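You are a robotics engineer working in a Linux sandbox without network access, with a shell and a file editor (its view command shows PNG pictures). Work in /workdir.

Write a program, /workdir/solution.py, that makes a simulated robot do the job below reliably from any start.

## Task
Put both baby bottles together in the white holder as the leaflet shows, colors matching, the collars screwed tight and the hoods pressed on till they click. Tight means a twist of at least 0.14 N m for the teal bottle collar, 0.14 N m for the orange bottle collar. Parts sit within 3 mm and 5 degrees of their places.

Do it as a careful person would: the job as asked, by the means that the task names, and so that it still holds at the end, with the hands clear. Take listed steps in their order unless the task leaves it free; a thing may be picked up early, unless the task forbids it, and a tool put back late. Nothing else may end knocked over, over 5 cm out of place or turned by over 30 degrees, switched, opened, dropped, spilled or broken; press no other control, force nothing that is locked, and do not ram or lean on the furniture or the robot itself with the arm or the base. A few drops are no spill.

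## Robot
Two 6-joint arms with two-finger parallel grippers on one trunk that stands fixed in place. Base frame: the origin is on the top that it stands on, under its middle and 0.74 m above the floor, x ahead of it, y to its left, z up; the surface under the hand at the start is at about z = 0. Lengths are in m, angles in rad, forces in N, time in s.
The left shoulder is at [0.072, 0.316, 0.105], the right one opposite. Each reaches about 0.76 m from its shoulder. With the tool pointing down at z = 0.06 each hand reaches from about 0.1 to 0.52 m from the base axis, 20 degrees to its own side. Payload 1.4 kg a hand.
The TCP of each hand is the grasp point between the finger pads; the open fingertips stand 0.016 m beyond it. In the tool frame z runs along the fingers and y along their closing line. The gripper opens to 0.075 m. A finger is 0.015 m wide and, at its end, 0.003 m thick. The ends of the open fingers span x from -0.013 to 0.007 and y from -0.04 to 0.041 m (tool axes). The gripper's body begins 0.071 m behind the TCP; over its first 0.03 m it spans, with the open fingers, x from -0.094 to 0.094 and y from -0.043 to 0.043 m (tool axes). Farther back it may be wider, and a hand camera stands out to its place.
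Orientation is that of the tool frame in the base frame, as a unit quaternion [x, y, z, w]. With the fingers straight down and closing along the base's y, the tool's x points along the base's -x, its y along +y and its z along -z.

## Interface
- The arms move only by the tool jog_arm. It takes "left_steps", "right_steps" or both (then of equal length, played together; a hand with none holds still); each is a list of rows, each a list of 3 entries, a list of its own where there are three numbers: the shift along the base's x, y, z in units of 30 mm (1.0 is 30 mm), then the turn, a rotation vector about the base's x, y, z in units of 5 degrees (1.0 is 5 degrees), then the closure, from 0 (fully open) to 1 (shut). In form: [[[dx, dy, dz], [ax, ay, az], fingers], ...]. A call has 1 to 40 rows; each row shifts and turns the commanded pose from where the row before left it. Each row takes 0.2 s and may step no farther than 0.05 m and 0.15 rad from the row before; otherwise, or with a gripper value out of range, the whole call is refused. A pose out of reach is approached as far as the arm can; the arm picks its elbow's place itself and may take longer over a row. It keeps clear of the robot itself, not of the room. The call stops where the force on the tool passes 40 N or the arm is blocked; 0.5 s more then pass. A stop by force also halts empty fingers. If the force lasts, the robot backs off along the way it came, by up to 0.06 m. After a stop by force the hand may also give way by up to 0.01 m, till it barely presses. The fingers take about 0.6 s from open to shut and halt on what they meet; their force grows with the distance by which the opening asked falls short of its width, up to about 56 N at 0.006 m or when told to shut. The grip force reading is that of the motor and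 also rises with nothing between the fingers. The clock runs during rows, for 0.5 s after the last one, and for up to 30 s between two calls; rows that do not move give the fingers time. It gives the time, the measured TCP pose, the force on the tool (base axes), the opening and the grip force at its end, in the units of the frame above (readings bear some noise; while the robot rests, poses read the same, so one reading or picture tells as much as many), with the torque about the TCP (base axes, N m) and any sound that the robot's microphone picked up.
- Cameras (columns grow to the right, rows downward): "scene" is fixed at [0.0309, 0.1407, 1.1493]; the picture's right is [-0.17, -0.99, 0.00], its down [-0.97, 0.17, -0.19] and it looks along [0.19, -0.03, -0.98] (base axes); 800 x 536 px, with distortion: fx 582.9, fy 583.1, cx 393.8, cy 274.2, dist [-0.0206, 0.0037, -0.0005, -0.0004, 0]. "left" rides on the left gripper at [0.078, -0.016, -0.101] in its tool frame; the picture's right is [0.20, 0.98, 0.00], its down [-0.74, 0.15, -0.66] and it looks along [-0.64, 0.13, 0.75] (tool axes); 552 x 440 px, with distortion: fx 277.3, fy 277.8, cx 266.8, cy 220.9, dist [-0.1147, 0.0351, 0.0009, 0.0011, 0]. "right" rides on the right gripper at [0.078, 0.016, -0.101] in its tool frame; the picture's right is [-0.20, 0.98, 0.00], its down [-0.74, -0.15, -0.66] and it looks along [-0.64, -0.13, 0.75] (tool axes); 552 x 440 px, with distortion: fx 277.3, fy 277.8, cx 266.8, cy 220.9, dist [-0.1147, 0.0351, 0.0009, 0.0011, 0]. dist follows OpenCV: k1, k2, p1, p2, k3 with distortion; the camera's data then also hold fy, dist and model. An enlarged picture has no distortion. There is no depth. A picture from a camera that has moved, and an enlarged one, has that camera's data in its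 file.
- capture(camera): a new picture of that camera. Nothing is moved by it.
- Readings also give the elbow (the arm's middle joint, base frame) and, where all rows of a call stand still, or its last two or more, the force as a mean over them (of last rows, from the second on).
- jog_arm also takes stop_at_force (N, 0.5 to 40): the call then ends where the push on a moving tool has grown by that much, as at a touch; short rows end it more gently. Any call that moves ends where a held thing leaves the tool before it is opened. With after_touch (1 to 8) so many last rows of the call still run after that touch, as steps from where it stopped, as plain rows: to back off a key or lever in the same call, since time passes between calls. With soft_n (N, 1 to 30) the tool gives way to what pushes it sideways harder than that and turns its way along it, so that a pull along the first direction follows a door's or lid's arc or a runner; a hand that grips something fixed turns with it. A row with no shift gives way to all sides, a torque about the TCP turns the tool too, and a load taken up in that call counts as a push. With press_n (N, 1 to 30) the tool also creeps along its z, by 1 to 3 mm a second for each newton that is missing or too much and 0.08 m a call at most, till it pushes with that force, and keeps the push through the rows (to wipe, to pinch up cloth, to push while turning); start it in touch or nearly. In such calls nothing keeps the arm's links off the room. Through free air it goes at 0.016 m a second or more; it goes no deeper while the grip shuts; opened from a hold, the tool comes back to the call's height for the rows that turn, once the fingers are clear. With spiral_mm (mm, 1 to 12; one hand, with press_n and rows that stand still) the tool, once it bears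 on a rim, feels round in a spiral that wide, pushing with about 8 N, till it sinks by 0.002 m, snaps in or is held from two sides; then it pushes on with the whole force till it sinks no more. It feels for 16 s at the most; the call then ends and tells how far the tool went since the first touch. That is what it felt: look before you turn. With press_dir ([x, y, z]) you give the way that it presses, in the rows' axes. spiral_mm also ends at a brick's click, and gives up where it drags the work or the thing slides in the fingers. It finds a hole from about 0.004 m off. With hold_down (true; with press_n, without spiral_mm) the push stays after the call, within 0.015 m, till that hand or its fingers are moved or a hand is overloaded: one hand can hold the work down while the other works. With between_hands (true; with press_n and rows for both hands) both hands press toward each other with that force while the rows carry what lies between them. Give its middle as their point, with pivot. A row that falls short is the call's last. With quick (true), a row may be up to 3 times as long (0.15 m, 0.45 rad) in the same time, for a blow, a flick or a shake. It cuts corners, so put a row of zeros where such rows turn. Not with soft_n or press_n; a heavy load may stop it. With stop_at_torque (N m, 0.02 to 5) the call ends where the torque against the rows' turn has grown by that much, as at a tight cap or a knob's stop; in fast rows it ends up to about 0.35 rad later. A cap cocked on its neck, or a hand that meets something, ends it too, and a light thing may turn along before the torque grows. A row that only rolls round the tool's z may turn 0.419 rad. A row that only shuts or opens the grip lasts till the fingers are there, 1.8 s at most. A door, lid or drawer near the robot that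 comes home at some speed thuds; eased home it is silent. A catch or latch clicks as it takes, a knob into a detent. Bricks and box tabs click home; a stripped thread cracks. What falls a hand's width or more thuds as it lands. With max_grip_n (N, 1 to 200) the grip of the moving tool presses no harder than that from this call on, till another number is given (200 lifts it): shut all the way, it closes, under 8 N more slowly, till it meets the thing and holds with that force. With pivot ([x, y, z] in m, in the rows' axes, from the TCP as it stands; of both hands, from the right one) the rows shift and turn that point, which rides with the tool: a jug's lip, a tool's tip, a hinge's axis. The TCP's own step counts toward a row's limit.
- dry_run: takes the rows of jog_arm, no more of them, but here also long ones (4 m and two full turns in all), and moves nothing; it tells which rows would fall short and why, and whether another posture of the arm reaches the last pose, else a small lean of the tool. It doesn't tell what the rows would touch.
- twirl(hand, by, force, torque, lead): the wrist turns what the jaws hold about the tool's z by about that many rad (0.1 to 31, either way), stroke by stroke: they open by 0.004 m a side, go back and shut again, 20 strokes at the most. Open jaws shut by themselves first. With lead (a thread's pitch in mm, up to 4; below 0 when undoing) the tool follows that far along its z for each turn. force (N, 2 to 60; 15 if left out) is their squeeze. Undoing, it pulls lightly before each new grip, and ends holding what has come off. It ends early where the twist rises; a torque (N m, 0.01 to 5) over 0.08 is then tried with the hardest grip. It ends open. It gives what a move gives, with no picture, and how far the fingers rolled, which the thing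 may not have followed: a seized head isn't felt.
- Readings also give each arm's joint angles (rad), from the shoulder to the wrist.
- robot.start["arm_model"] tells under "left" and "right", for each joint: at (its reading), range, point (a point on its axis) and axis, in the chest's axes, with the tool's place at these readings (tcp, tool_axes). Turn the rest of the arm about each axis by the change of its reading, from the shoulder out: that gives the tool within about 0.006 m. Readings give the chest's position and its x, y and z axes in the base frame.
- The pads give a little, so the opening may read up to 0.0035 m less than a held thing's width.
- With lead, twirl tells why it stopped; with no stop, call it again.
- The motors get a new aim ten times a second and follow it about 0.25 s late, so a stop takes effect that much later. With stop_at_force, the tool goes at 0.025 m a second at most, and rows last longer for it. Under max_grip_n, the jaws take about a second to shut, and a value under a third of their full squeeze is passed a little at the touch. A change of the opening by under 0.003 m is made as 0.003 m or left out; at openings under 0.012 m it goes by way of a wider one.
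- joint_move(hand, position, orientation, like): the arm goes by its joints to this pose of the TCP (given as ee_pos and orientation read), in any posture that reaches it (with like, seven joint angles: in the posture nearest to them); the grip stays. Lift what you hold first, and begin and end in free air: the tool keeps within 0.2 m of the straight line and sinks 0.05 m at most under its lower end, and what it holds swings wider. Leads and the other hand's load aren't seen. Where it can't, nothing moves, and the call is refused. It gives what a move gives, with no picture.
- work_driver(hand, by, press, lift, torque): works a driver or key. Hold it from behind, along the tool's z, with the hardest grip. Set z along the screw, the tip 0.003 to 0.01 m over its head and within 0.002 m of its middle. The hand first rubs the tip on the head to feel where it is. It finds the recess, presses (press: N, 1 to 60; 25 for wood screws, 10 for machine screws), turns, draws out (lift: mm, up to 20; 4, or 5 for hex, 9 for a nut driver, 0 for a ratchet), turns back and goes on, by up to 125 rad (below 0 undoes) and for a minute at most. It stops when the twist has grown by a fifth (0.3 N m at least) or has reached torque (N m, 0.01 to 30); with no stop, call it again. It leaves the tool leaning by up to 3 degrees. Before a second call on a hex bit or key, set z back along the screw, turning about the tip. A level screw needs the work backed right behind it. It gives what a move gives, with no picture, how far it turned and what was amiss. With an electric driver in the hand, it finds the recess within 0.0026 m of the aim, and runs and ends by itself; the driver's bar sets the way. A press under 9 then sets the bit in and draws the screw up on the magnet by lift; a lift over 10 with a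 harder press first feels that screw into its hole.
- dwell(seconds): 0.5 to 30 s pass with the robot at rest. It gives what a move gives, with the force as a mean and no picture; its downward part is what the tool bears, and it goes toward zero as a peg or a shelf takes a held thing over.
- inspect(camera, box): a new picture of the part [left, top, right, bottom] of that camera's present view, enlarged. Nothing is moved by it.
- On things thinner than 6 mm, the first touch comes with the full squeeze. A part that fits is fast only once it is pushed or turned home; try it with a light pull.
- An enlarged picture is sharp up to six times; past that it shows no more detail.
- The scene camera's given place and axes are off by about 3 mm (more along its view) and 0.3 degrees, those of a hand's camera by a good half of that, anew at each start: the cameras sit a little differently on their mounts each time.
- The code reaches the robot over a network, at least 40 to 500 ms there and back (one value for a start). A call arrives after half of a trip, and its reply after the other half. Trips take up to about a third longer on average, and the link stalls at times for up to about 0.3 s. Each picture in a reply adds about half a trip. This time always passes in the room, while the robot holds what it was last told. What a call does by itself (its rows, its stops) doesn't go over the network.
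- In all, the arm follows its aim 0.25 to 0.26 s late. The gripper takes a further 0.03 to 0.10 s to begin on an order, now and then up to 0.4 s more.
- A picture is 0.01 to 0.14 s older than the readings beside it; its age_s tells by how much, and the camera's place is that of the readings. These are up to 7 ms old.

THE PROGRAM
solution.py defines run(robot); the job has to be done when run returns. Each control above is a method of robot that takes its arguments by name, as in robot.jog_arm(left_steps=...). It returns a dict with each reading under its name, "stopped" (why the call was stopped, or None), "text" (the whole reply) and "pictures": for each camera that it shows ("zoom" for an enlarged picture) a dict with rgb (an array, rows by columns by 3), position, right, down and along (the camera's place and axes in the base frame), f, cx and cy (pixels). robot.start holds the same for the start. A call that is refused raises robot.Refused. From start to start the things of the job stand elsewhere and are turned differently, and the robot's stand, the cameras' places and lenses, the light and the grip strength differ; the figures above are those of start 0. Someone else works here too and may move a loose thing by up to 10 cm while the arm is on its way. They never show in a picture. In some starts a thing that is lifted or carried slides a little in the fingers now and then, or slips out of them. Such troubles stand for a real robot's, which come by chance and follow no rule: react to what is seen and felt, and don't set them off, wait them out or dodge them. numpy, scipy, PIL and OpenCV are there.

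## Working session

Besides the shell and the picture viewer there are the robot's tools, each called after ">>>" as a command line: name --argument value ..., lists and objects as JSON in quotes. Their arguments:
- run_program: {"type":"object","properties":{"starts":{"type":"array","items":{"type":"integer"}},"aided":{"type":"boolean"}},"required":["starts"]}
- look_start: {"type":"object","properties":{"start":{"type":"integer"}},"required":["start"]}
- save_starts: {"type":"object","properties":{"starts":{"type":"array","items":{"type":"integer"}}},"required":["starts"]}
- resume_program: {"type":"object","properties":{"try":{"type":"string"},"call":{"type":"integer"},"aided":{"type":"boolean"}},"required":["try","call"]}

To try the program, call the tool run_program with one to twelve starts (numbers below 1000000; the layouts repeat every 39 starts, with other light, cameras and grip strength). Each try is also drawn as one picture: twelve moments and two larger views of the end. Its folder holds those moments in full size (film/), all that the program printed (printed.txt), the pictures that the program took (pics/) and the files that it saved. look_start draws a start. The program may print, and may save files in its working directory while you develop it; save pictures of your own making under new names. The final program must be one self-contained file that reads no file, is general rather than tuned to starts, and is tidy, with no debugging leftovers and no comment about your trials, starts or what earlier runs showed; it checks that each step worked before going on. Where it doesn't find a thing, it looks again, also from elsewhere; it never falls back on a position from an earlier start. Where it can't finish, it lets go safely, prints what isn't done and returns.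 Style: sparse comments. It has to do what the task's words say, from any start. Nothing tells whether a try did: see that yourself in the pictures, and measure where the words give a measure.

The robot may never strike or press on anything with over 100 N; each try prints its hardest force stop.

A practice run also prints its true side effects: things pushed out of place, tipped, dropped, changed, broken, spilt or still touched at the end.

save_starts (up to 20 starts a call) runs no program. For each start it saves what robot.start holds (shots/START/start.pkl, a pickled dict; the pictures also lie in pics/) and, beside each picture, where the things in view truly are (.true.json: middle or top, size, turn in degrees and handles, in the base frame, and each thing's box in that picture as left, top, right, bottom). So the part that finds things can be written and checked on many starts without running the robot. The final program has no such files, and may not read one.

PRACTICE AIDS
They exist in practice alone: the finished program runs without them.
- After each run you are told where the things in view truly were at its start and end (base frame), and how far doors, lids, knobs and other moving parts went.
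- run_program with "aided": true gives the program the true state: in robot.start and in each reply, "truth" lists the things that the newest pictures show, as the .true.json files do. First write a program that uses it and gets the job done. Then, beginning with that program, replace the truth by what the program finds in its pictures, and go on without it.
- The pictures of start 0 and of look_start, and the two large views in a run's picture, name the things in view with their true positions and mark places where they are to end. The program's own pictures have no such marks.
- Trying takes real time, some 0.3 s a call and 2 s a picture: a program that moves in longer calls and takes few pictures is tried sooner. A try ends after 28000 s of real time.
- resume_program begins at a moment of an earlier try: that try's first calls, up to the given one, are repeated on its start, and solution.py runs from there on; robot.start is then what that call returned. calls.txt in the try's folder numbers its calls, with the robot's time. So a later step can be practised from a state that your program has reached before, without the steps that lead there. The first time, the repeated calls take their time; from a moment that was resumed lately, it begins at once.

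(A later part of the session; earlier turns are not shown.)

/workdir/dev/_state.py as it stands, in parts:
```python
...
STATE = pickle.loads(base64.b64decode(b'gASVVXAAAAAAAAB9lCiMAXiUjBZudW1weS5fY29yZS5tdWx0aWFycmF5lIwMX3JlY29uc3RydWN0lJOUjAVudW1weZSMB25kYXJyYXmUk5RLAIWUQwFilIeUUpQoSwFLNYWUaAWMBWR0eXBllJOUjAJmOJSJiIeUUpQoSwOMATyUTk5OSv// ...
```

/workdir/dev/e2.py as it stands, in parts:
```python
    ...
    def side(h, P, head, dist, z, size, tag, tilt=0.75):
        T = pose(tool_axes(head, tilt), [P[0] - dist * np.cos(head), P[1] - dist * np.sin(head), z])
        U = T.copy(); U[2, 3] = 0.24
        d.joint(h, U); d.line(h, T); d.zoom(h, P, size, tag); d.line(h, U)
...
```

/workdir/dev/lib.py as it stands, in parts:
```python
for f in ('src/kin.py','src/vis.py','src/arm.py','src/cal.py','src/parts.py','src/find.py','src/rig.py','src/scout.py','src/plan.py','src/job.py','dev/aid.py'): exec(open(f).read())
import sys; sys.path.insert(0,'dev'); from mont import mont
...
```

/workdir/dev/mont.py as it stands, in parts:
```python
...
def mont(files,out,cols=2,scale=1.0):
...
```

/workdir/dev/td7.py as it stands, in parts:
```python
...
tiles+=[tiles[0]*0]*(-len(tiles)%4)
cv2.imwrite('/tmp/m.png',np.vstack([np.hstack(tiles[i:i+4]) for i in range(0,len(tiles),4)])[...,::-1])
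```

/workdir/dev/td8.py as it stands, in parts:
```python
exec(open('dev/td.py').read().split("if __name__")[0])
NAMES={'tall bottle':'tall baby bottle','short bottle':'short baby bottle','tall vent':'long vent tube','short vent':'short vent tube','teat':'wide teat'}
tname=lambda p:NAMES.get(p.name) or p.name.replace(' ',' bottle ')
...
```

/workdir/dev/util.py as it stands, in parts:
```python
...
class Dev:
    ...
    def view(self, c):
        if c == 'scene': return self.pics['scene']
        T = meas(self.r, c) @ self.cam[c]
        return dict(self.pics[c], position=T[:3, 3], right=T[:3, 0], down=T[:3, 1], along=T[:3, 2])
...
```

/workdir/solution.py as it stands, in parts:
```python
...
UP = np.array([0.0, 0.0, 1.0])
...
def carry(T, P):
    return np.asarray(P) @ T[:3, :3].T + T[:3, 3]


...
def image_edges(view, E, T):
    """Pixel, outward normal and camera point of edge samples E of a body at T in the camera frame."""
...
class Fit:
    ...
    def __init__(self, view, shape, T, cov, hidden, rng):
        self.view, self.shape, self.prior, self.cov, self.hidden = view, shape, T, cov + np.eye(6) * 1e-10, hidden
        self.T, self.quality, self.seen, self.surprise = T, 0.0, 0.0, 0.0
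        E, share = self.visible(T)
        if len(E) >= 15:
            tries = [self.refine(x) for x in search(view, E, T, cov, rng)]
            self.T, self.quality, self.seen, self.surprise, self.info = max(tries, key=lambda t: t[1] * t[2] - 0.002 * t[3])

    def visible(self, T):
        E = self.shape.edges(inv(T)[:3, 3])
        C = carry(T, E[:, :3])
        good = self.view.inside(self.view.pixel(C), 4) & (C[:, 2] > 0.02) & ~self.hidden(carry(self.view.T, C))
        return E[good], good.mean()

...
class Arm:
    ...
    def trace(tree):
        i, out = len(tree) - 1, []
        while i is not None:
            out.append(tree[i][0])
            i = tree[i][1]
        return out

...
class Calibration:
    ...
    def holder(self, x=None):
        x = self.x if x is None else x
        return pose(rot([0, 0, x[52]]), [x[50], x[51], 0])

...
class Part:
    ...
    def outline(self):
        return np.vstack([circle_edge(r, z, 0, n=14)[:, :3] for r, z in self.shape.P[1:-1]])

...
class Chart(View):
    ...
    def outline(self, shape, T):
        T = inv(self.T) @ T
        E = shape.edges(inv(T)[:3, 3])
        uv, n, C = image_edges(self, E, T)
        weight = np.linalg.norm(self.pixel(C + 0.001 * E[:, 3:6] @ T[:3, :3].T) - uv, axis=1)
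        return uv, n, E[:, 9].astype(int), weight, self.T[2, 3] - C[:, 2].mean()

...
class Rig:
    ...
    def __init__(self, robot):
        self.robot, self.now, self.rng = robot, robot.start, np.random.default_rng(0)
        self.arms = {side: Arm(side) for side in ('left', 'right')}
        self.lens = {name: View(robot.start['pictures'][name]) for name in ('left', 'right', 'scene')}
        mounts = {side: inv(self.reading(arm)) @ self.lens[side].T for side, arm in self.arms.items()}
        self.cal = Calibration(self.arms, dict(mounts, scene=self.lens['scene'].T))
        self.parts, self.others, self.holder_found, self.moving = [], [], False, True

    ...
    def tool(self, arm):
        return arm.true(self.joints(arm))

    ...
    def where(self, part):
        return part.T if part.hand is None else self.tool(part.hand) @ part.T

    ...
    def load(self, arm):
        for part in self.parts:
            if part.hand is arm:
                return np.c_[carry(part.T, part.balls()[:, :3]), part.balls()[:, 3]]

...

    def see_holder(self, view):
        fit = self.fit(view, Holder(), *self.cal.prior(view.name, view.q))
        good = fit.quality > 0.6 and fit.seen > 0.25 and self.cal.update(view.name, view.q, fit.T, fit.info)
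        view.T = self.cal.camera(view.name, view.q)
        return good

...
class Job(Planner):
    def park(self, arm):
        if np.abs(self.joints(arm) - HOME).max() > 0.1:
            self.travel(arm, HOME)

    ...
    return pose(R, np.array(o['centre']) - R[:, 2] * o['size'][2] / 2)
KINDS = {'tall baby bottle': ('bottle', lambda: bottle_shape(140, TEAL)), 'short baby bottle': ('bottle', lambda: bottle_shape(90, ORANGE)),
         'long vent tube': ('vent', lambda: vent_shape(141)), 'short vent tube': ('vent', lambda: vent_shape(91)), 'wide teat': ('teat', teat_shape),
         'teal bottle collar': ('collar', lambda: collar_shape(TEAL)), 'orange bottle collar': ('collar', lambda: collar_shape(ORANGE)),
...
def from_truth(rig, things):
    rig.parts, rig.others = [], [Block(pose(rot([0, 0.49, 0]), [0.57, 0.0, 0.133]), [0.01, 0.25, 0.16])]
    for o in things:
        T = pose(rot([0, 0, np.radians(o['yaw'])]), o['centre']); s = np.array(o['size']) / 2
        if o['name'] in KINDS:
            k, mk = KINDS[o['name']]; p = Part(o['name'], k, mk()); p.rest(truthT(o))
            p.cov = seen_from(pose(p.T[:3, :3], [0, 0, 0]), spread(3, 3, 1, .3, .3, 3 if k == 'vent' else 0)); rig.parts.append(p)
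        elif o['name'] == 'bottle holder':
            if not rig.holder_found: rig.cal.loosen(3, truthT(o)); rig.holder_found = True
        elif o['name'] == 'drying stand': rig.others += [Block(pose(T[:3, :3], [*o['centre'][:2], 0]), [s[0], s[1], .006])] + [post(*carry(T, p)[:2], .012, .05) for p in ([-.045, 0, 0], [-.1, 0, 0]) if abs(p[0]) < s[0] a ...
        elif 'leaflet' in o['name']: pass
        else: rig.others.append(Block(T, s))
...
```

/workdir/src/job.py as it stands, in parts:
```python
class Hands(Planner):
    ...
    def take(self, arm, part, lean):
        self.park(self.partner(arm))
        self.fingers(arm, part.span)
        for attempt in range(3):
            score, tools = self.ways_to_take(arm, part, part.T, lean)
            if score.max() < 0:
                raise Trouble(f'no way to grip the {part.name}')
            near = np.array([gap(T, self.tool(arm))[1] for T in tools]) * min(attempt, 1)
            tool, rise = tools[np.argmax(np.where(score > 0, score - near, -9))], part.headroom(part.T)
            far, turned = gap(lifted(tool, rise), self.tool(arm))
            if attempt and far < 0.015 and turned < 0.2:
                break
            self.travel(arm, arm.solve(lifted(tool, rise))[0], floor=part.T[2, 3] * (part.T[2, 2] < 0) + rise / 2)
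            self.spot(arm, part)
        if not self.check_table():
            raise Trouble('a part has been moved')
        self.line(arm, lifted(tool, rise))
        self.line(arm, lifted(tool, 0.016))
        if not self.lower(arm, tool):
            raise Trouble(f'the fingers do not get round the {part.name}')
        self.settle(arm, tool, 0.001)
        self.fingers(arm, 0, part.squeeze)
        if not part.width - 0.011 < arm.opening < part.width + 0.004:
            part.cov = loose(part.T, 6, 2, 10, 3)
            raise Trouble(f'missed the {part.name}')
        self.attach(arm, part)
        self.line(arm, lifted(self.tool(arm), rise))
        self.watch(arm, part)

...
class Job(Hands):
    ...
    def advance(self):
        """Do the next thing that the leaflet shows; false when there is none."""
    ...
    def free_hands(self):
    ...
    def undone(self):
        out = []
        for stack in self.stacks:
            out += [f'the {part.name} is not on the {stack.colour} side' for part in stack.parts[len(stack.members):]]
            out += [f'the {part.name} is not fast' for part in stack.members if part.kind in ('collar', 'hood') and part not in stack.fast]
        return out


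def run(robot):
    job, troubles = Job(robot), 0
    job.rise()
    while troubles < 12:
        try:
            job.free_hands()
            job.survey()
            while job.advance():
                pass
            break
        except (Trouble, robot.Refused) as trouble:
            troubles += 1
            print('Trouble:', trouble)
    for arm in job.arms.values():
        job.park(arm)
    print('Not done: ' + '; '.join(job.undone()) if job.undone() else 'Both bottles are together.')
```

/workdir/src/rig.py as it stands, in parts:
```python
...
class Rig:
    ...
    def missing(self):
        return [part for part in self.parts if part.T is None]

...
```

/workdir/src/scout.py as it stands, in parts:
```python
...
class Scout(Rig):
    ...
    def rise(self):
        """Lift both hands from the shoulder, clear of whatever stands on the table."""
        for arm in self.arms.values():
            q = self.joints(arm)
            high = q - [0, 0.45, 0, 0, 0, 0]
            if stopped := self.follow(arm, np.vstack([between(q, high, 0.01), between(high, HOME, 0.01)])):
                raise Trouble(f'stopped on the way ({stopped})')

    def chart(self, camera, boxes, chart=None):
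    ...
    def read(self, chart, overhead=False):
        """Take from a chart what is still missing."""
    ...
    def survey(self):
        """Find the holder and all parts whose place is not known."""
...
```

```bash
cd /workdir && cat > dev/log.py <<'EOF'


import io, os, pickle, time, traceback, base64, zlib
np.set_printoptions(suppress=True, linewidth=200)
TR = open('trace.txt', 'w'); os.makedirs('v', exist_ok=True)
G = dict(calls=0, depth=0, view=0, truth={}, job=None, im=None)
TN = {'tall bottle': 'tall baby bottle', 'short bottle': 'short baby bottle', 'tall vent': 'long vent tube', 'short vent': 'short vent tube', 'teat': 'wide teat'}
def tname(name): return TN.get(name) or name.replace(' ', ' bottle ')
def say(*a):
    print('%4d %4.0f %s' % (G['calls'], G['job'].now['t'] if G['job'] else 0, ' ' * G['depth']) + ' '.join(map(str, a)), file=TR, flush=True)
def mm(v): return '(%s)' % ','.join('%.0f' % (1000 * x) for x in v)
def mm1(v): return '(%s)' % ','.join('%.1f' % (1000 * x) for x in v)
def short(a):
    if isinstance(a, Part): return a.name
    if isinstance(a, Stack): return a.colour + '-stack'
    if isinstance(a, Arm): return a.side[0].upper()
    if isinstance(a, (float, np.floating)): return '%.2f' % a
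    if isinstance(a, (bool, np.bool_, int, str)) or a is None: return str(a)
    if isinstance(a, np.ndarray) and a.shape == (4, 4): return mm(a[:3, 3])
    if isinstance(a, np.ndarray) and a.shape == (3,): return mm(a)
    if isinstance(a, np.ndarray) and a.ndim == 1: return '[%d]' % len(a)
    if isinstance(a, (tuple, list)) and len(a) < 6: return ' '.join(map(short, a))
    return '_'
def off(job, body):
    part = body if isinstance(body, Part) else next(iter(body.members), None)
    if part is None or part.T is None: return '-'
    T = job.where(part); mid = carry(T, [0, 0, part.shape.height / 2]); tilt = np.degrees(np.arccos(T[2, 2].clip(-1, 1)))
    s = '%s t%.0f' % (mm(mid), tilt)
    c = G['truth'].get(tname(part.name))
    if c:
        o = min(c, key=lambda o: np.linalg.norm(o['centre'] - mid)); s += ' err%s T%d' % (mm(mid - o['centre']), o['tilt'])
    if part.hand is not None:
        s += ' in%s %.0f' % (mm1(carry(part.T, part.level * UP)), np.degrees(np.arctan2(part.T[0, 2], -part.T[2, 2])))
    return s
def flush_view():
    if G['im'] is not None:
        im = G['im']; k = min(1, 640 / max(im.shape[:2]))
        cv2.imwrite('v/%03d.jpg' % G['view'], cv2.resize(im, None, fx=k, fy=k, interpolation=cv2.INTER_AREA)[..., ::-1]); G['im'] = None
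def around(cls, name):
    def deco(f):
        old = getattr(cls, name); setattr(cls, name, lambda self, *a, **k: f(old, self, *a, **k))
    return deco
@around(Rig, 'call')
def _(old, self, control, **k):
    G['job'] = self; r = old(self, control, **k); G['calls'] += 1
    if r.get('pictures') and r.get('truth'):
        for n in {o['name'] for o in r['truth']}: G['truth'][n] = [o for o in r['truth'] if o['name'] == n]
    if r.get('stopped') or r.get('heard'): say('!!', r.get('stopped'), r.get('heard'))
    return r
@around(Rig, 'picture')
def _(old, self, *a, **k):
    flush_view(); v = old(self, *a, **k); G['view'] += 1; G['im'] = v.rgb.copy(); v.number = G['view']; return v
@around(Rig, 'fit')
def _(old, self, view, shape, T, cov, target=None):
    f = old(self, view, shape, T, cov, target); G['fits'] = G.get('fits', '') + ' q%.2f/%.2f' % (f.quality, f.seen)
    if G['im'] is not None and G['im'].shape == view.rgb.shape:
        E = f.visible(f.T)[0]
        if len(E):
            for q in image_edges(view, E, f.T)[0]: cv2.circle(G['im'], tuple(np.clip(np.round(q), -99, 9999).astype(int).tolist()), 1, (255, 0, 255) if f.quality > 0.4 else (255, 0, 0), -1)
    return f
@around(Rig, 'see')
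def _(old, self, view, body, *a, **k):
    G['fits'] = ''; r = old(self, view, body, *a, **k); say('see', short(body), 'v%d' % view.number, view.name[0], r, G['fits'], off(self, body)); return r
@around(Rig, 'see_holder')
def _(old, self, view):
    G['fits'] = ''; r = old(self, view); h = self.cal.holder()[:3, 3]; o = G['truth'].get('bottle holder')
    say('holder v%d' % view.number, view.name[0], r, G['fits'], 's%.0f' % getattr(self.cal, 'surprise', 0), mm(h[:2]), 'err' + mm(h[:2] - o[0]['centre'][:2]) if o else ''); return r
@around(Rig, 'fingers')
def _(old, self, arm, opening, *a, **k):
    old(self, arm, opening, *a, **k)
    if opening == 0: say('shut %.1f' % (1000 * arm.opening))
@around(Rig, 'lower')
def _(old, self, arm, T):
    r = old(self, arm, T); say('lower', r, mm1(self.tool(arm)[:3, 3] - T[:3, 3]), np.round(self.now[arm.side + '_force'])); return r
@around(Scout, 'read')
def _(old, self, chart, *a, **k):
    before, n, t = self.missing(), len(self.guesses), time.process_time(); rgb = chart.rgb.copy()
    G['charts'] = G.get('charts', 0) + 1
    cv2.imwrite('v/chart%d.jpg' % G['charts'], rgb[..., ::-1], [cv2.IMWRITE_JPEG_QUALITY, 97]); np.savez_compressed('v/chart%d' % G['charts'], eye=chart.T[:3, 3], known=np.packbits(chart.known))
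    old(self, chart, *a, **k)
    say('read chart%d %.0fs' % (G['charts'], time.process_time() - t), ' '.join('%s%.2f' % (k[0], v) for k, v in self.shares.items()), 'others', len(self.others), 'missing:', [p.name for p in self.missing()], 'guess:', [s.name + mm(s.T[:2, 3]) for s in self.guesses[n:]])
    for p in before:
        if p.T is not None: say(' +', p.name, off(self, p))
class Saver(pickle.Pickler):
    def persistent_id(self, o):
        if isinstance(o, type) and globals().get(o.__name__) is o: return o.__name__
        if o is G['job'].robot: return 'robot'
        if isinstance(o, np.ndarray) and o.size > 200000 and o is not getattr(G['job'].table, 'table', None): return 'none'
def save_state(job):
    b = io.BytesIO(); now = job.now; job.now = {k: v for k, v in now.items() if k != 'pictures'}
    Saver(b).dump(job); job.now = now; open('v/state%d.bin' % G['calls'], 'wb').write(zlib.compress(b.getvalue(), 1))
def load_state(robot, data, calls):
    class Loader(pickle.Unpickler):
        def persistent_load(self, i): return robot if i == 'robot' else None if i == 'none' else globals()[i]
    job = Loader(io.BytesIO(zlib.decompress(base64.b64decode(data)))).load(); job.now = {**job.now, **robot.start}; G['calls'] = calls; return job
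def traced(name, keep=False):
    cls = next(c for c in Job.__mro__ if name in c.__dict__)
    @around(cls, name)
    def _(old, self, *a, **k):
        G['job'] = self
        if keep: save_state(self)
        if name != 'advance': say(name, *map(short, a)); G['depth'] += 1
        try:
            r = old(self, *a, **k)
            if r is not None and name != 'advance' and short(r) != '_': say('->', short(r))
            return r
        finally: G['depth'] -= name != 'advance'
for _n in 'overview peer calibrate plan take set_down set_aside place sits sweep screw stiffest press twist_felt'.split(): traced(_n)
for _n in ('advance', 'survey'): traced(_n, True)
_print = print
def print(*a, **k):
    _print(*a, **k)
    if 'file' not in k and str(a[0]).strip(): say('>>>', *a)
_run = run
def run(robot):
    try:
        if 'STATE' in globals(): load_state(robot, *STATE).work()
        else: _run(robot)
    except Exception: print(traceback.format_exc()[-900:])
    finally: flush_view(); say('end'); _print(' ' * 3000)
EOF
cat > res <<'EOF'
#!/bin/sh
# res RUNFOLDER CALL [extra files]: build a solution that goes on from that state
cd /workdir; d=$1; c=$2; shift; shift
python -c "import base64;print('\nSTATE = (%r, $c)' % base64.b64encode(open('runs/$d/v/state$c.bin','rb').read()))" > dev/_state.py
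./mk "$@" dev/log.py dev/_state.py
EOF
cat > tr <<'EOF'
#!/bin/sh
# tr RUNFOLDER [grep pattern]
grep -E "${2:-.}" /workdir/runs/$1/trace.txt | sed 's/True/Y/; s/False/N/' | cut -c1-${3:-200}
EOF
cat > vw <<'EOF'
#!/usr/bin/env python
# vw RUNFOLDER cols width idx...
import sys,cv2,numpy as np
sys.path.insert(0,'/workdir/dev'); from mont import mont
d,cols,w=sys.argv[1],int(sys.argv[2]),int(sys.argv[3]); ims=[]
for a in sys.argv[4:]:
    im=cv2.imread('/workdir/runs/%s/v/%s.jpg'%(d,'%03d'%int(a) if a.isdigit() else a)); k=w/max(im.shape[:2])
    im=cv2.resize(im,None,fx=k,fy=k,interpolation=cv2.INTER_AREA); cv2.putText(im,a,(3,14),0,.5,(255,255,0),2); ims.append(im)
mont(ims,'/tmp/m.png',cols)
EOF
chmod +x res tr vw
python - <<'EOF'
s=open('src/job.py').read()
i=s.index('\n\ndef run(robot):')
s=s[:i]+'''
    def work(self):
        troubles = 0
        while troubles < 12:
            try:
                self.free_hands()
                self.survey()
                while self.advance():
                    pass
                break
            except (Trouble, self.robot.Refused) as trouble:
                troubles += 1
                print('Trouble:', trouble)
        for arm in self.arms.values():
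            self.park(arm)
        print('Not done: ' + '; '.join(self.undone()) if self.undone() else 'Both bottles are together.')


def run(robot):
    job = Job(robot)
    job.rise()
    job.work()
'''
s=s.replace("floor=part.T[2, 3] * (part.T[2, 2] < 0) + rise / 2)","floor=carry(part.T, part.outline())[:, 2].max())")
s=s.replace("while troubles < 12:","while troubles < 6:")
open('src/job.py','w').write(s)
EOF
./mk dev/log.py && wc solution.py
```

```text
 2000 12815 99373 solution.py
```

>>> run_program --starts '[39,43,58]' --aided true

```text
start 39: the program ran to its end; ended at 399 s after 231 calls; force stops 0; side effects: wb bottle teal is still touched; picture: runs/020_start39/film.png
truly, at the start (base frame, m): bottle holder middle [0.385, 0.137, 0.016], turned -107.0 degrees; tall baby bottle middle [0.329, 0.425, 0.07], turned -85.0 degrees; long vent tube middle [0.214, 0.253, 0.013], turned -54.0 degrees; wide teat middle [0.504, 0.487, 0.019], turned 59.0 degrees; short baby bottle middle [0.224, 0.384, 0.045], turned 131.0 degrees; short vent tube middle [0.462, 0.589, 0.017], turned 135.0 degrees; wide teat middle [0.141, 0.14, 0.019], turned -16.0 degrees; teal bottle collar middle [0.219, 0.049, 0.01], turned 161.0 degrees; teal bottle hood middle [0.256, -0.176, 0.024], turned -146.0 degrees; orange bottle collar middle [0.241, -0.085, 0.01], turned -75.0 degrees; orange bottle hood middle [0.434, -0.045, 0.024], turned 85.0 degrees; pink button rim middle [0.315, -0.34, 0.012], turned -90.0 degrees; orange button rim middle [0.385, -0.41, 0.012], turned -90.0 degrees; red button rim middle [0.315, -0.41, 0.012], turned -90.0 degrees; blue button rim middle [0.245, -0.34, 0.012], turned -90.0 degrees; green button rim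 middle [0.385, -0.48, 0.012], turned -90.0 degrees
truly, at the end (base frame, m): bottle holder middle [0.385, 0.137, 0.016], turned -107.0 degrees; tall baby bottle middle [0.248, 0.457, 0.302], turned -81.0 degrees; long vent tube middle [0.214, 0.253, 0.013], turned -54.0 degrees; wide teat middle [0.504, 0.487, 0.019], turned 59.0 degrees; short baby bottle middle [0.242, 0.476, 0.045], turned 164.0 degrees; short vent tube middle [0.462, 0.589, 0.017], turned 135.0 degrees; wide teat middle [0.141, 0.14, 0.019], turned -16.0 degrees; teal bottle collar middle [0.219, 0.049, 0.01], turned 161.0 degrees; teal bottle hood middle [0.256, -0.176, 0.024], turned -146.0 degrees; orange bottle collar middle [0.241, -0.085, 0.01], turned -75.0 degrees; orange bottle hood middle [0.434, -0.045, 0.024], turned 85.0 degrees; yellow button rim middle [0.245, -0.48, 0.012], turned -90.0 degrees; purple button rim middle [0.245, -0.41, 0.012], turned -90.0 degrees; teal button rim middle [0.315, -0.48, 0.012], turned -90.0 degrees; red button rim middle [0.315, -0.41, 0.012], turned -90.0 degrees; blue button rim middle [0.245, -0.34, 0.012], turned -90.0 degrees

start 43: the program ran to its end; ended at 492 s after 282 calls; force stops 0; side effects: wb bottle teal is still touched; picture: runs/020_start43/film.png
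truly, at the start (base frame, m): bottle holder middle [0.183, -0.102, 0.016], turned -8.0 degrees; tall baby bottle middle [0.364, 0.331, 0.07], turned 124.0 degrees; long vent tube middle [0.379, -0.069, 0.013], turned 63.0 degrees; wide teat middle [0.285, 0.054, 0.019], turned -6.0 degrees; short baby bottle middle [0.165, 0.089, 0.045], turned 66.0 degrees; short vent tube middle [0.207, 0.236, 0.013], turned -40.0 degrees; wide teat middle [0.252, 0.131, 0.019], turned 94.0 degrees; teal bottle collar middle [0.341, -0.266, 0.01], turned 100.0 degrees; teal bottle hood middle [0.428, -0.231, 0.024], turned -33.0 degrees; orange bottle collar middle [0.117, -0.466, 0.01], turned -91.0 degrees; orange bottle hood middle [0.501, -0.417, 0.024], turned 67.0 degrees; drying stand middle [0.41, 0.135, 0.023], turned -90.0 degrees; leaflet middle [0.593, -0.074, 0.133], turned -89.0 degrees; pink button rim middle [0.315, -0.64, 0.012], turned -90.0 degrees; blue button rim middle [0.245, -0.64, 0.012], turned -90.0 degrees; orange button rim middle [0.385, -0.71, 0.012], turned -90.0 degrees
truly, at the end (base frame, m): bottle holder middle [0.183, -0.102, 0.016], turned -8.0 degrees; tall baby bottle middle [0.251, 0.446, 0.3], turned -156.0 degrees; long vent tube middle [0.379, -0.069, 0.013], turned 63.0 degrees; wide teat middle [0.285, 0.054, 0.019], turned -6.0 degrees; short baby bottle middle [0.234, -0.109, 0.051], turned 90.0 degrees; short vent tube middle [0.207, 0.236, 0.013], turned -40.0 degrees; wide teat middle [0.252, 0.131, 0.019], turned 94.0 degrees; teal bottle collar middle [0.341, -0.266, 0.01], turned 100.0 degrees; teal bottle hood middle [0.428, -0.231, 0.024], turned -33.0 degrees; orange bottle collar middle [0.117, -0.466, 0.01], turned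 -91.0 degrees; orange bottle hood middle [0.501, -0.417, 0.024], turned 67.0 degrees; blue button rim middle [0.245, -0.64, 0.012], turned -90.0 degrees; pink button rim middle [0.315, -0.64, 0.012], turned -90.0 degrees; purple button rim middle [0.245, -0.71, 0.012], turned -90.0 degrees; red button rim middle [0.315, -0.71, 0.012], turned -90.0 degrees; orange button rim middle [0.385, -0.71, 0.012], turned -90.0 degrees

start 58: the program ran to its end; ended at 411 s after 271 calls; force stops 0; side effects: wb bottle teal is still touched; picture: runs/020_start58/film.png
truly, at the start (base frame, m): bottle holder middle [0.386, 0.147, 0.016], turned -92.0 degrees; tall baby bottle middle [0.26, 0.728, 0.07], turned 84.0 degrees; long vent tube middle [0.141, 0.453, 0.013], turned 120.0 degrees; wide teat middle [0.441, 0.539, 0.023], turned -148.0 degrees; short baby bottle middle [0.293, 0.512, 0.045], turned 173.0 degrees; short vent tube middle [0.579, 0.568, 0.013], turned -74.0 degrees; wide teat middle [0.274, 0.591, 0.019], turned 72.0 degrees; teal bottle collar middle [0.087, 0.101, 0.01], turned -50.0 degrees; teal bottle hood middle [0.278, 0.303, 0.024], turned -84.0 degrees; orange bottle collar middle [0.421, 0.349, 0.01], turned 105.0 degrees; orange bottle hood middle [0.236, -0.1, 0.024], turned 30.0 degrees; orange button rim middle [0.385, -0.31, 0.012], turned -90.0 degrees; green button rim middle [0.385, -0.38, 0.012], turned -90.0 degrees; red button rim middle [0.315, -0.31, 0.012], turned -90.0 degrees; pink button rim middle [0.315, -0.24, 0.012], turned -90.0 degrees; teal button rim middle [0.315, -0.38, 0.012], turned -90.0 degrees
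truly, at the end (base frame, m): bottle holder middle [0.386, 0.147, 0.016], turned -92.0 degrees; tall baby bottle middle [0.245, 0.464, 0.308], turned 146.0 degrees; long vent tube middle [0.141, 0.453, 0.013], turned 120.0 degrees; wide teat middle [0.441, 0.539, 0.023], turned -148.0 degrees; short baby bottle middle [0.384, 0.096, 0.051], turned 163.0 degrees; short vent tube middle [0.579, 0.568, 0.013], turned -74.0 degrees; wide teat middle [0.274, 0.591, 0.019], turned 72.0 degrees; teal bottle collar middle [0.087, 0.101, 0.01], turned -50.0 degrees; teal bottle hood middle [0.278, 0.303, 0.024], turned -84.0 degrees; orange bottle collar middle [0.421, 0.349, 0.01], turned 105.0 degrees; orange bottle hood middle [0.236, -0.1, 0.024], turned 30.0 degrees; yellow button rim middle [0.245, -0.38, 0.012], turned -90.0 degrees; teal button rim middle [0.315, -0.38, 0.012], turned -90.0 degrees; purple button rim middle [0.245, -0.31, 0.012], turned -90.0 degrees; red button rim middle [0.315, -0.31, 0.012], turned -90.0 degrees; green button rim middle [0.385, -0.38, 0.012], turned -90.0 degrees
```

```bash
cd /workdir && ./tr 020_start43 . 170 | head -90
```

```text
   4    9 survey
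   4    9  overview
  17   22   read chart1 17s l0.94 h0.99 s0.95 others 9 missing: ['orange collar'] guess: ['orange collar(371,-692)']
  17   22    + short bottle (168,90,45) t0 err(3,1,-0) T0
  17   22    + short vent (211,236,14) t78 err(4,0,1) T79
  17   22    + teat (255,132,19) t0 err(3,1,-0) T0
  17   22    + orange hood (500,-416,24) t0 err(-1,1,0) T0
  17   22    + tall bottle (367,333,70) t0 err(3,2,-0) T0
  17   22    + tall vent (381,-68,13) t83 err(2,1,0) T83
  17   22    + teat (288,55,19) t0 err(3,1,-0) T0
  17   22    + teal collar (342,-264,10) t0 err(1,2,-0) T0
  17   22    + teal hood (428,-230,24) t0 err(0,1,-0) T0
  24   54   read chart2 1s l0.94 h0.99 s0.95 others 9 missing: [] guess: []
  24   54    + orange collar (117,-465,10) t0 err(-0,1,0) T0
  28   65  holder v13 s Y  q1.00/1.00 s0 (185,-100) err(2,2)
  28   65  calibrate L
  31   72   holder v14 l Y  q1.00/0.99 s5 (183,-101) err(0,1)
  34   77   holder v15 l Y  q1.00/1.00 s2 (182,-102) err(-1,0)
  37   82   holder v16 l Y  q1.00/1.00 s4 (182,-102) err(-1,0)
  40   86   holder v17 l Y  q1.00/1.00 s4 (182,-102) err(-1,-0)
  43   92   holder v18 l Y  q1.00/1.00 s1 (182,-102) err(-1,-0)
  46   96   holder v19 l Y  q1.00/1.00 s2 (182,-102) err(-1,-0)
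  46   96   -> Y
  47  103  calibrate R
  50  110   holder v20 r Y  q1.00/1.00 s7 (180,-102) err(-3,0)
  53  117   holder v21 r Y  q1.00/1.00 s8 (178,-102) err(-5,-0)
  56  124   holder v22 r Y  q1.00/1.00 s2 (177,-102) err(-6,-0)
  59  129   holder v23 r Y  q0.97/1.00 s11 (176,-102) err(-7,0)
  62  133   holder v24 r Y  q1.00/0.99 s11 (176,-102) err(-7,0)
  65  139   holder v25 r Y  q0.93/0.97 s2 (176,-102) err(-7,0)
  65  139   -> Y
  66  146 plan short bottle _
  66  146  -> 1.31 R 0.52 None
  66  146 take R short bottle 0.52
  71  155  see short bottle v26 r Y  q0.77/0.84 q0.77/0.84 (157,85,43) t0 err(-8,-4,-2) T0
  77  163  lower Y (0.1,-0.4,-0.0) [ 0. -1.  2.]
  78  165  shut 53.3
  81  169  see short bottle v28 r Y  q0.79/0.93 q0.79/0.93 (158,85,104) t0 err(-6,-3,-3) T0 in(0.5,0.2,0.9) -30
  81  169 place R short bottle orange-stack
  84  174  see short bottle v29 r Y  q0.83/0.92 q0.84/0.92 (227,-110,95) t1 err(-10,-3,-1) T1 in(2.8,0.0,1.9) -29
  85  174  holder v30 r Y  q0.98/0.76 s8 (175,-103) err(-8,-1)
  89  179  see short bottle v31 r Y  q0.84/0.93 q0.84/0.93 (227,-112,85) t0 err(-9,-2,-1) T0 in(3.5,-0.1,2.2) -28
  90  179  holder v32 r Y  q0.98/0.78 s1 (175,-103) err(-8,-1)
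  96  186  lower Y (-0.1,-0.6,0.3) [1. 2. 2.]
  98  189 sits R short bottle orange-stack
 100  191  see short bottle v33 r Y  q0.75/0.75 q0.75/0.75 (226,-111,51) t0 err(-8,-2,-0) T0
 100  191  -> Y
 100  191 plan tall bottle _
 100  191  -> 1.33 L 0.70 None
 100  191 take L tall bottle 0.70
 105  202  see tall bottle v34 l Y  q0.72/0.65 q0.72/0.65 (357,332,69) t0 err(-7,1,-1) T0
 110  210  lower Y (-0.1,0.7,-0.1) [-0. -0.  1.]
 111  212  shut 54.0
 114  216  see tall bottle v36 l Y  q0.57/0.86 q0.55/0.88 (358,334,134) t1 err(-5,1,-0) T0 in(-1.2,0.9,1.4) -39
 114  216 place L tall bottle teal-stack
 117  225  see tall bottle v37 l Y  q0.63/0.85 q0.63/0.84 (123,-95,121) t0 err(-8,-2,-1) T1 in(-1.3,0.9,1.7) -39
 118  225  holder v38 l N  q0.98/0.17 s1 (175,-103) err(-8,-1)
 118  225 >>> Trouble: the place of the tall bottle does not show
 118  225 set_aside L tall bottle
 124  236  lower Y (-0.8,0.0,0.5) [ 3. -2.  2.]
 128  241 survey
 131  248  holder v39 s Y  q0.99/0.95 s1 (175,-102) err(-8,-0)
 132  248 plan tall bottle _
 132  248  -> 1.33 L 0.70 None
 132  248 take L tall bottle 0.70
 136  258  see tall bottle v41 l Y  q0.70/0.69 q0.70/0.69 (168,8,70) t0 err(-8,1,-0) T0
 142  266  lower Y (0.4,-0.6,-0.5) [-0. -0.  0.]
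 143  268  shut 54.0
 146  272  see tall bottle v43 l Y  q0.57/0.84 q0.56/0.82 (169,6,131) t0 err(-8,-2,0) T0 in(-1.0,0.6,2.0) -39
 146  272 place L tall bottle teal-stack
 150  278  see tall bottle v44 l Y  q0.67/0.85 q0.65/0.85 (125,-95,121) t0 err(-8,-2,-1) T0 in(-0.9,0.9,2.5) -39
 151  278  holder v45 l N  q1.00/0.17 s1 (175,-102) err(-8,-0)
 151  278 >>> Trouble: the place of the tall bottle does not show
 151  278 set_aside L tall bottle
 157  290  lower Y (-0.1,-1.2,-0.5) [ 2. -3.  2.]
 161  295 survey
 164  302  holder v46 s Y  q0.99/0.95 s0 (176,-102) err(-7,-0)
 165  302 plan tall bottle _
 165  302  -> 1.33 L 0.70 None
 165  302 take L tall bottle 0.70
 169  313  see tall bottle v48 l Y  q0.73/0.68 q0.73/0.68 (181,4,69) t0 err(-8,1,-1) T0
 175  320  lower Y (0.1,1.2,-1.6) [ 1. -1.  1.]
 177  324  shut 51.8
 180  327  see tall bottle v50 l Y  q0.58/0.84 q0.58/0.82 (182,3,132) t1 err(-7,-1,-0) T0 in(-0.4,0.7,1.8) -40
 180  327 place L tall bottle teal-stack
 183  332  see tall bottle v51 l Y  q0.66/0.82 q0.66/0.83 (124,-94,121) t0 err(-10,-2,-1) T1 in(-0.8,0.8,2.4) -40
 184  332  holder v52 l N  q1.00/0.17 s0 (176,-102) err(-7,-0)
 184  332 >>> Trouble: the place of the tall bottle does not show
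 184  332 set_aside L tall bottle
 189  341  lower Y (-0.3,-0.7,-0.0) [ 0. -1.  1.]
```

```bash
cd /workdir && ./vw 020_start43 4 330 26 28 31 33 34 36 37 38; ./tr 020_start39 'read|\+|Trouble|plan|->' 170 | head -40;  ./tr 020_start58 'read|\+|Trouble|plan|->' 170 | head -24
```

```text
  16   20   read chart1 15s l0.95 h0.99 s0.92 others 14 missing: ['short bottle', 'short vent'] guess: ['short vent(330,-592)', 'short bottle(245,387)']
  16   20    + teat (147,143,19) t0 err(6,3,0) T0
  16   20    + orange collar (246,-80,10) t0 err(5,5,0) T0
  16   20    + orange hood (438,-40,24) t0 err(4,5,-0) T0
  16   20    + tall bottle (334,429,70) t1 err(5,4,-0) T0
  16   20    + tall vent (219,256,13) t83 err(5,3,0) T83
  16   20    + teat (509,491,19) t0 err(5,4,-0) T0
  16   20    + teal collar (225,53,10) t0 err(6,4,-0) T0
  16   20    + teal hood (262,-170,24) t0 err(6,6,-0) T0
  23   50   read chart2 4s l0.95 h0.99 s0.92 others 13 missing: ['short bottle'] guess: ['short bottle(315,-626)']
  23   50    + short vent (466,594,13) t78 err(4,5,-4) T82
  45   99   -> Y
  64  136   -> Y
  68  148   read chart3 3s l0.95 h0.99 s0.92 others 13 missing: ['short bottle'] guess: ['short bottle(287,-597)']
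  72  162   read chart4 1s l0.95 h0.99 s0.92 others 13 missing: [] guess: []
  72  162    + short bottle (224,386,45) t0 err(-0,2,-0) T0
  72  162 plan short bottle _
  72  162  -> 1.30 L 0.70 None
  77  173 >>> Trouble: the short bottle is not where it was
  89  184   read chart5 3s l0.95 h0.99 s0.92 others 13 missing: [] guess: []
  89  184    + short bottle (23,11,45) t0 err(-219,-465,0) T0
  90  184 plan short bottle _
  90  184  -> 0 None None None
  90  184 plan tall bottle _
  90  184  -> 1.33 L 0.70 None
 108  213 >>> Trouble: the place of the tall bottle does not show
 121  233 plan short bottle _
 121  233  -> 0 None None None
 121  233 plan tall bottle _
 121  233  -> 1.33 L 0.70 None
 138  261 >>> Trouble: the place of the tall bottle does not show
 151  280 plan short bottle _
 151  280  -> 0 None None None
 151  280 plan tall bottle _
 151  280  -> 1.33 L 0.70 None
 168  304 >>> Trouble: the place of the tall bottle does not show
 181  322 plan short bottle _
 181  322  -> 0 None None None
 181  322 plan tall bottle _
 181  322  -> 1.33 L 0.70 None
  16   20   read chart1 16s l0.88 h0.99 s0.91 others 15 missing: [] guess: []
  16   20    + short bottle (293,516,45) t0 err(0,4,-0) T0
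  16   20    + short vent (578,572,13) t78 err(-1,4,0) T79
  16   20    + teat (273,596,19) t0 err(-1,5,-0) T0
  16   20    + orange collar (418,354,10) t0 err(-3,5,-0) T0
  16   20    + orange hood (233,-94,24) t0 err(-3,6,-0) T0
  16   20    + tall bottle (261,733,70) t0 err(1,5,-0) T0
  16   20    + tall vent (141,458,13) t83 err(0,5,0) T83
  16   20    + teat (439,545,19) t0 err(-2,6,-4) T13
  16   20    + teal collar (86,106,10) t0 err(-1,5,-0) T0
  16   20    + teal hood (278,307,24) t0 err(-0,4,-0) T0
  38   78   -> Y
  58  116   -> Y
  59  122 plan short bottle _
  59  122  -> 1.31 L 0.52 None
  94  161  -> Y
  94  161 plan tall bottle _
  94  161  -> 1.33 L 0.70 None
 111  190 >>> Trouble: the place of the tall bottle does not show
 124  211 plan tall bottle _
 124  211  -> 1.33 L 0.70 None
 143  239 >>> Trouble: the place of the tall bottle does not show
 156  256 plan tall bottle _
 156  256  -> 1.33 L 0.70 None
```

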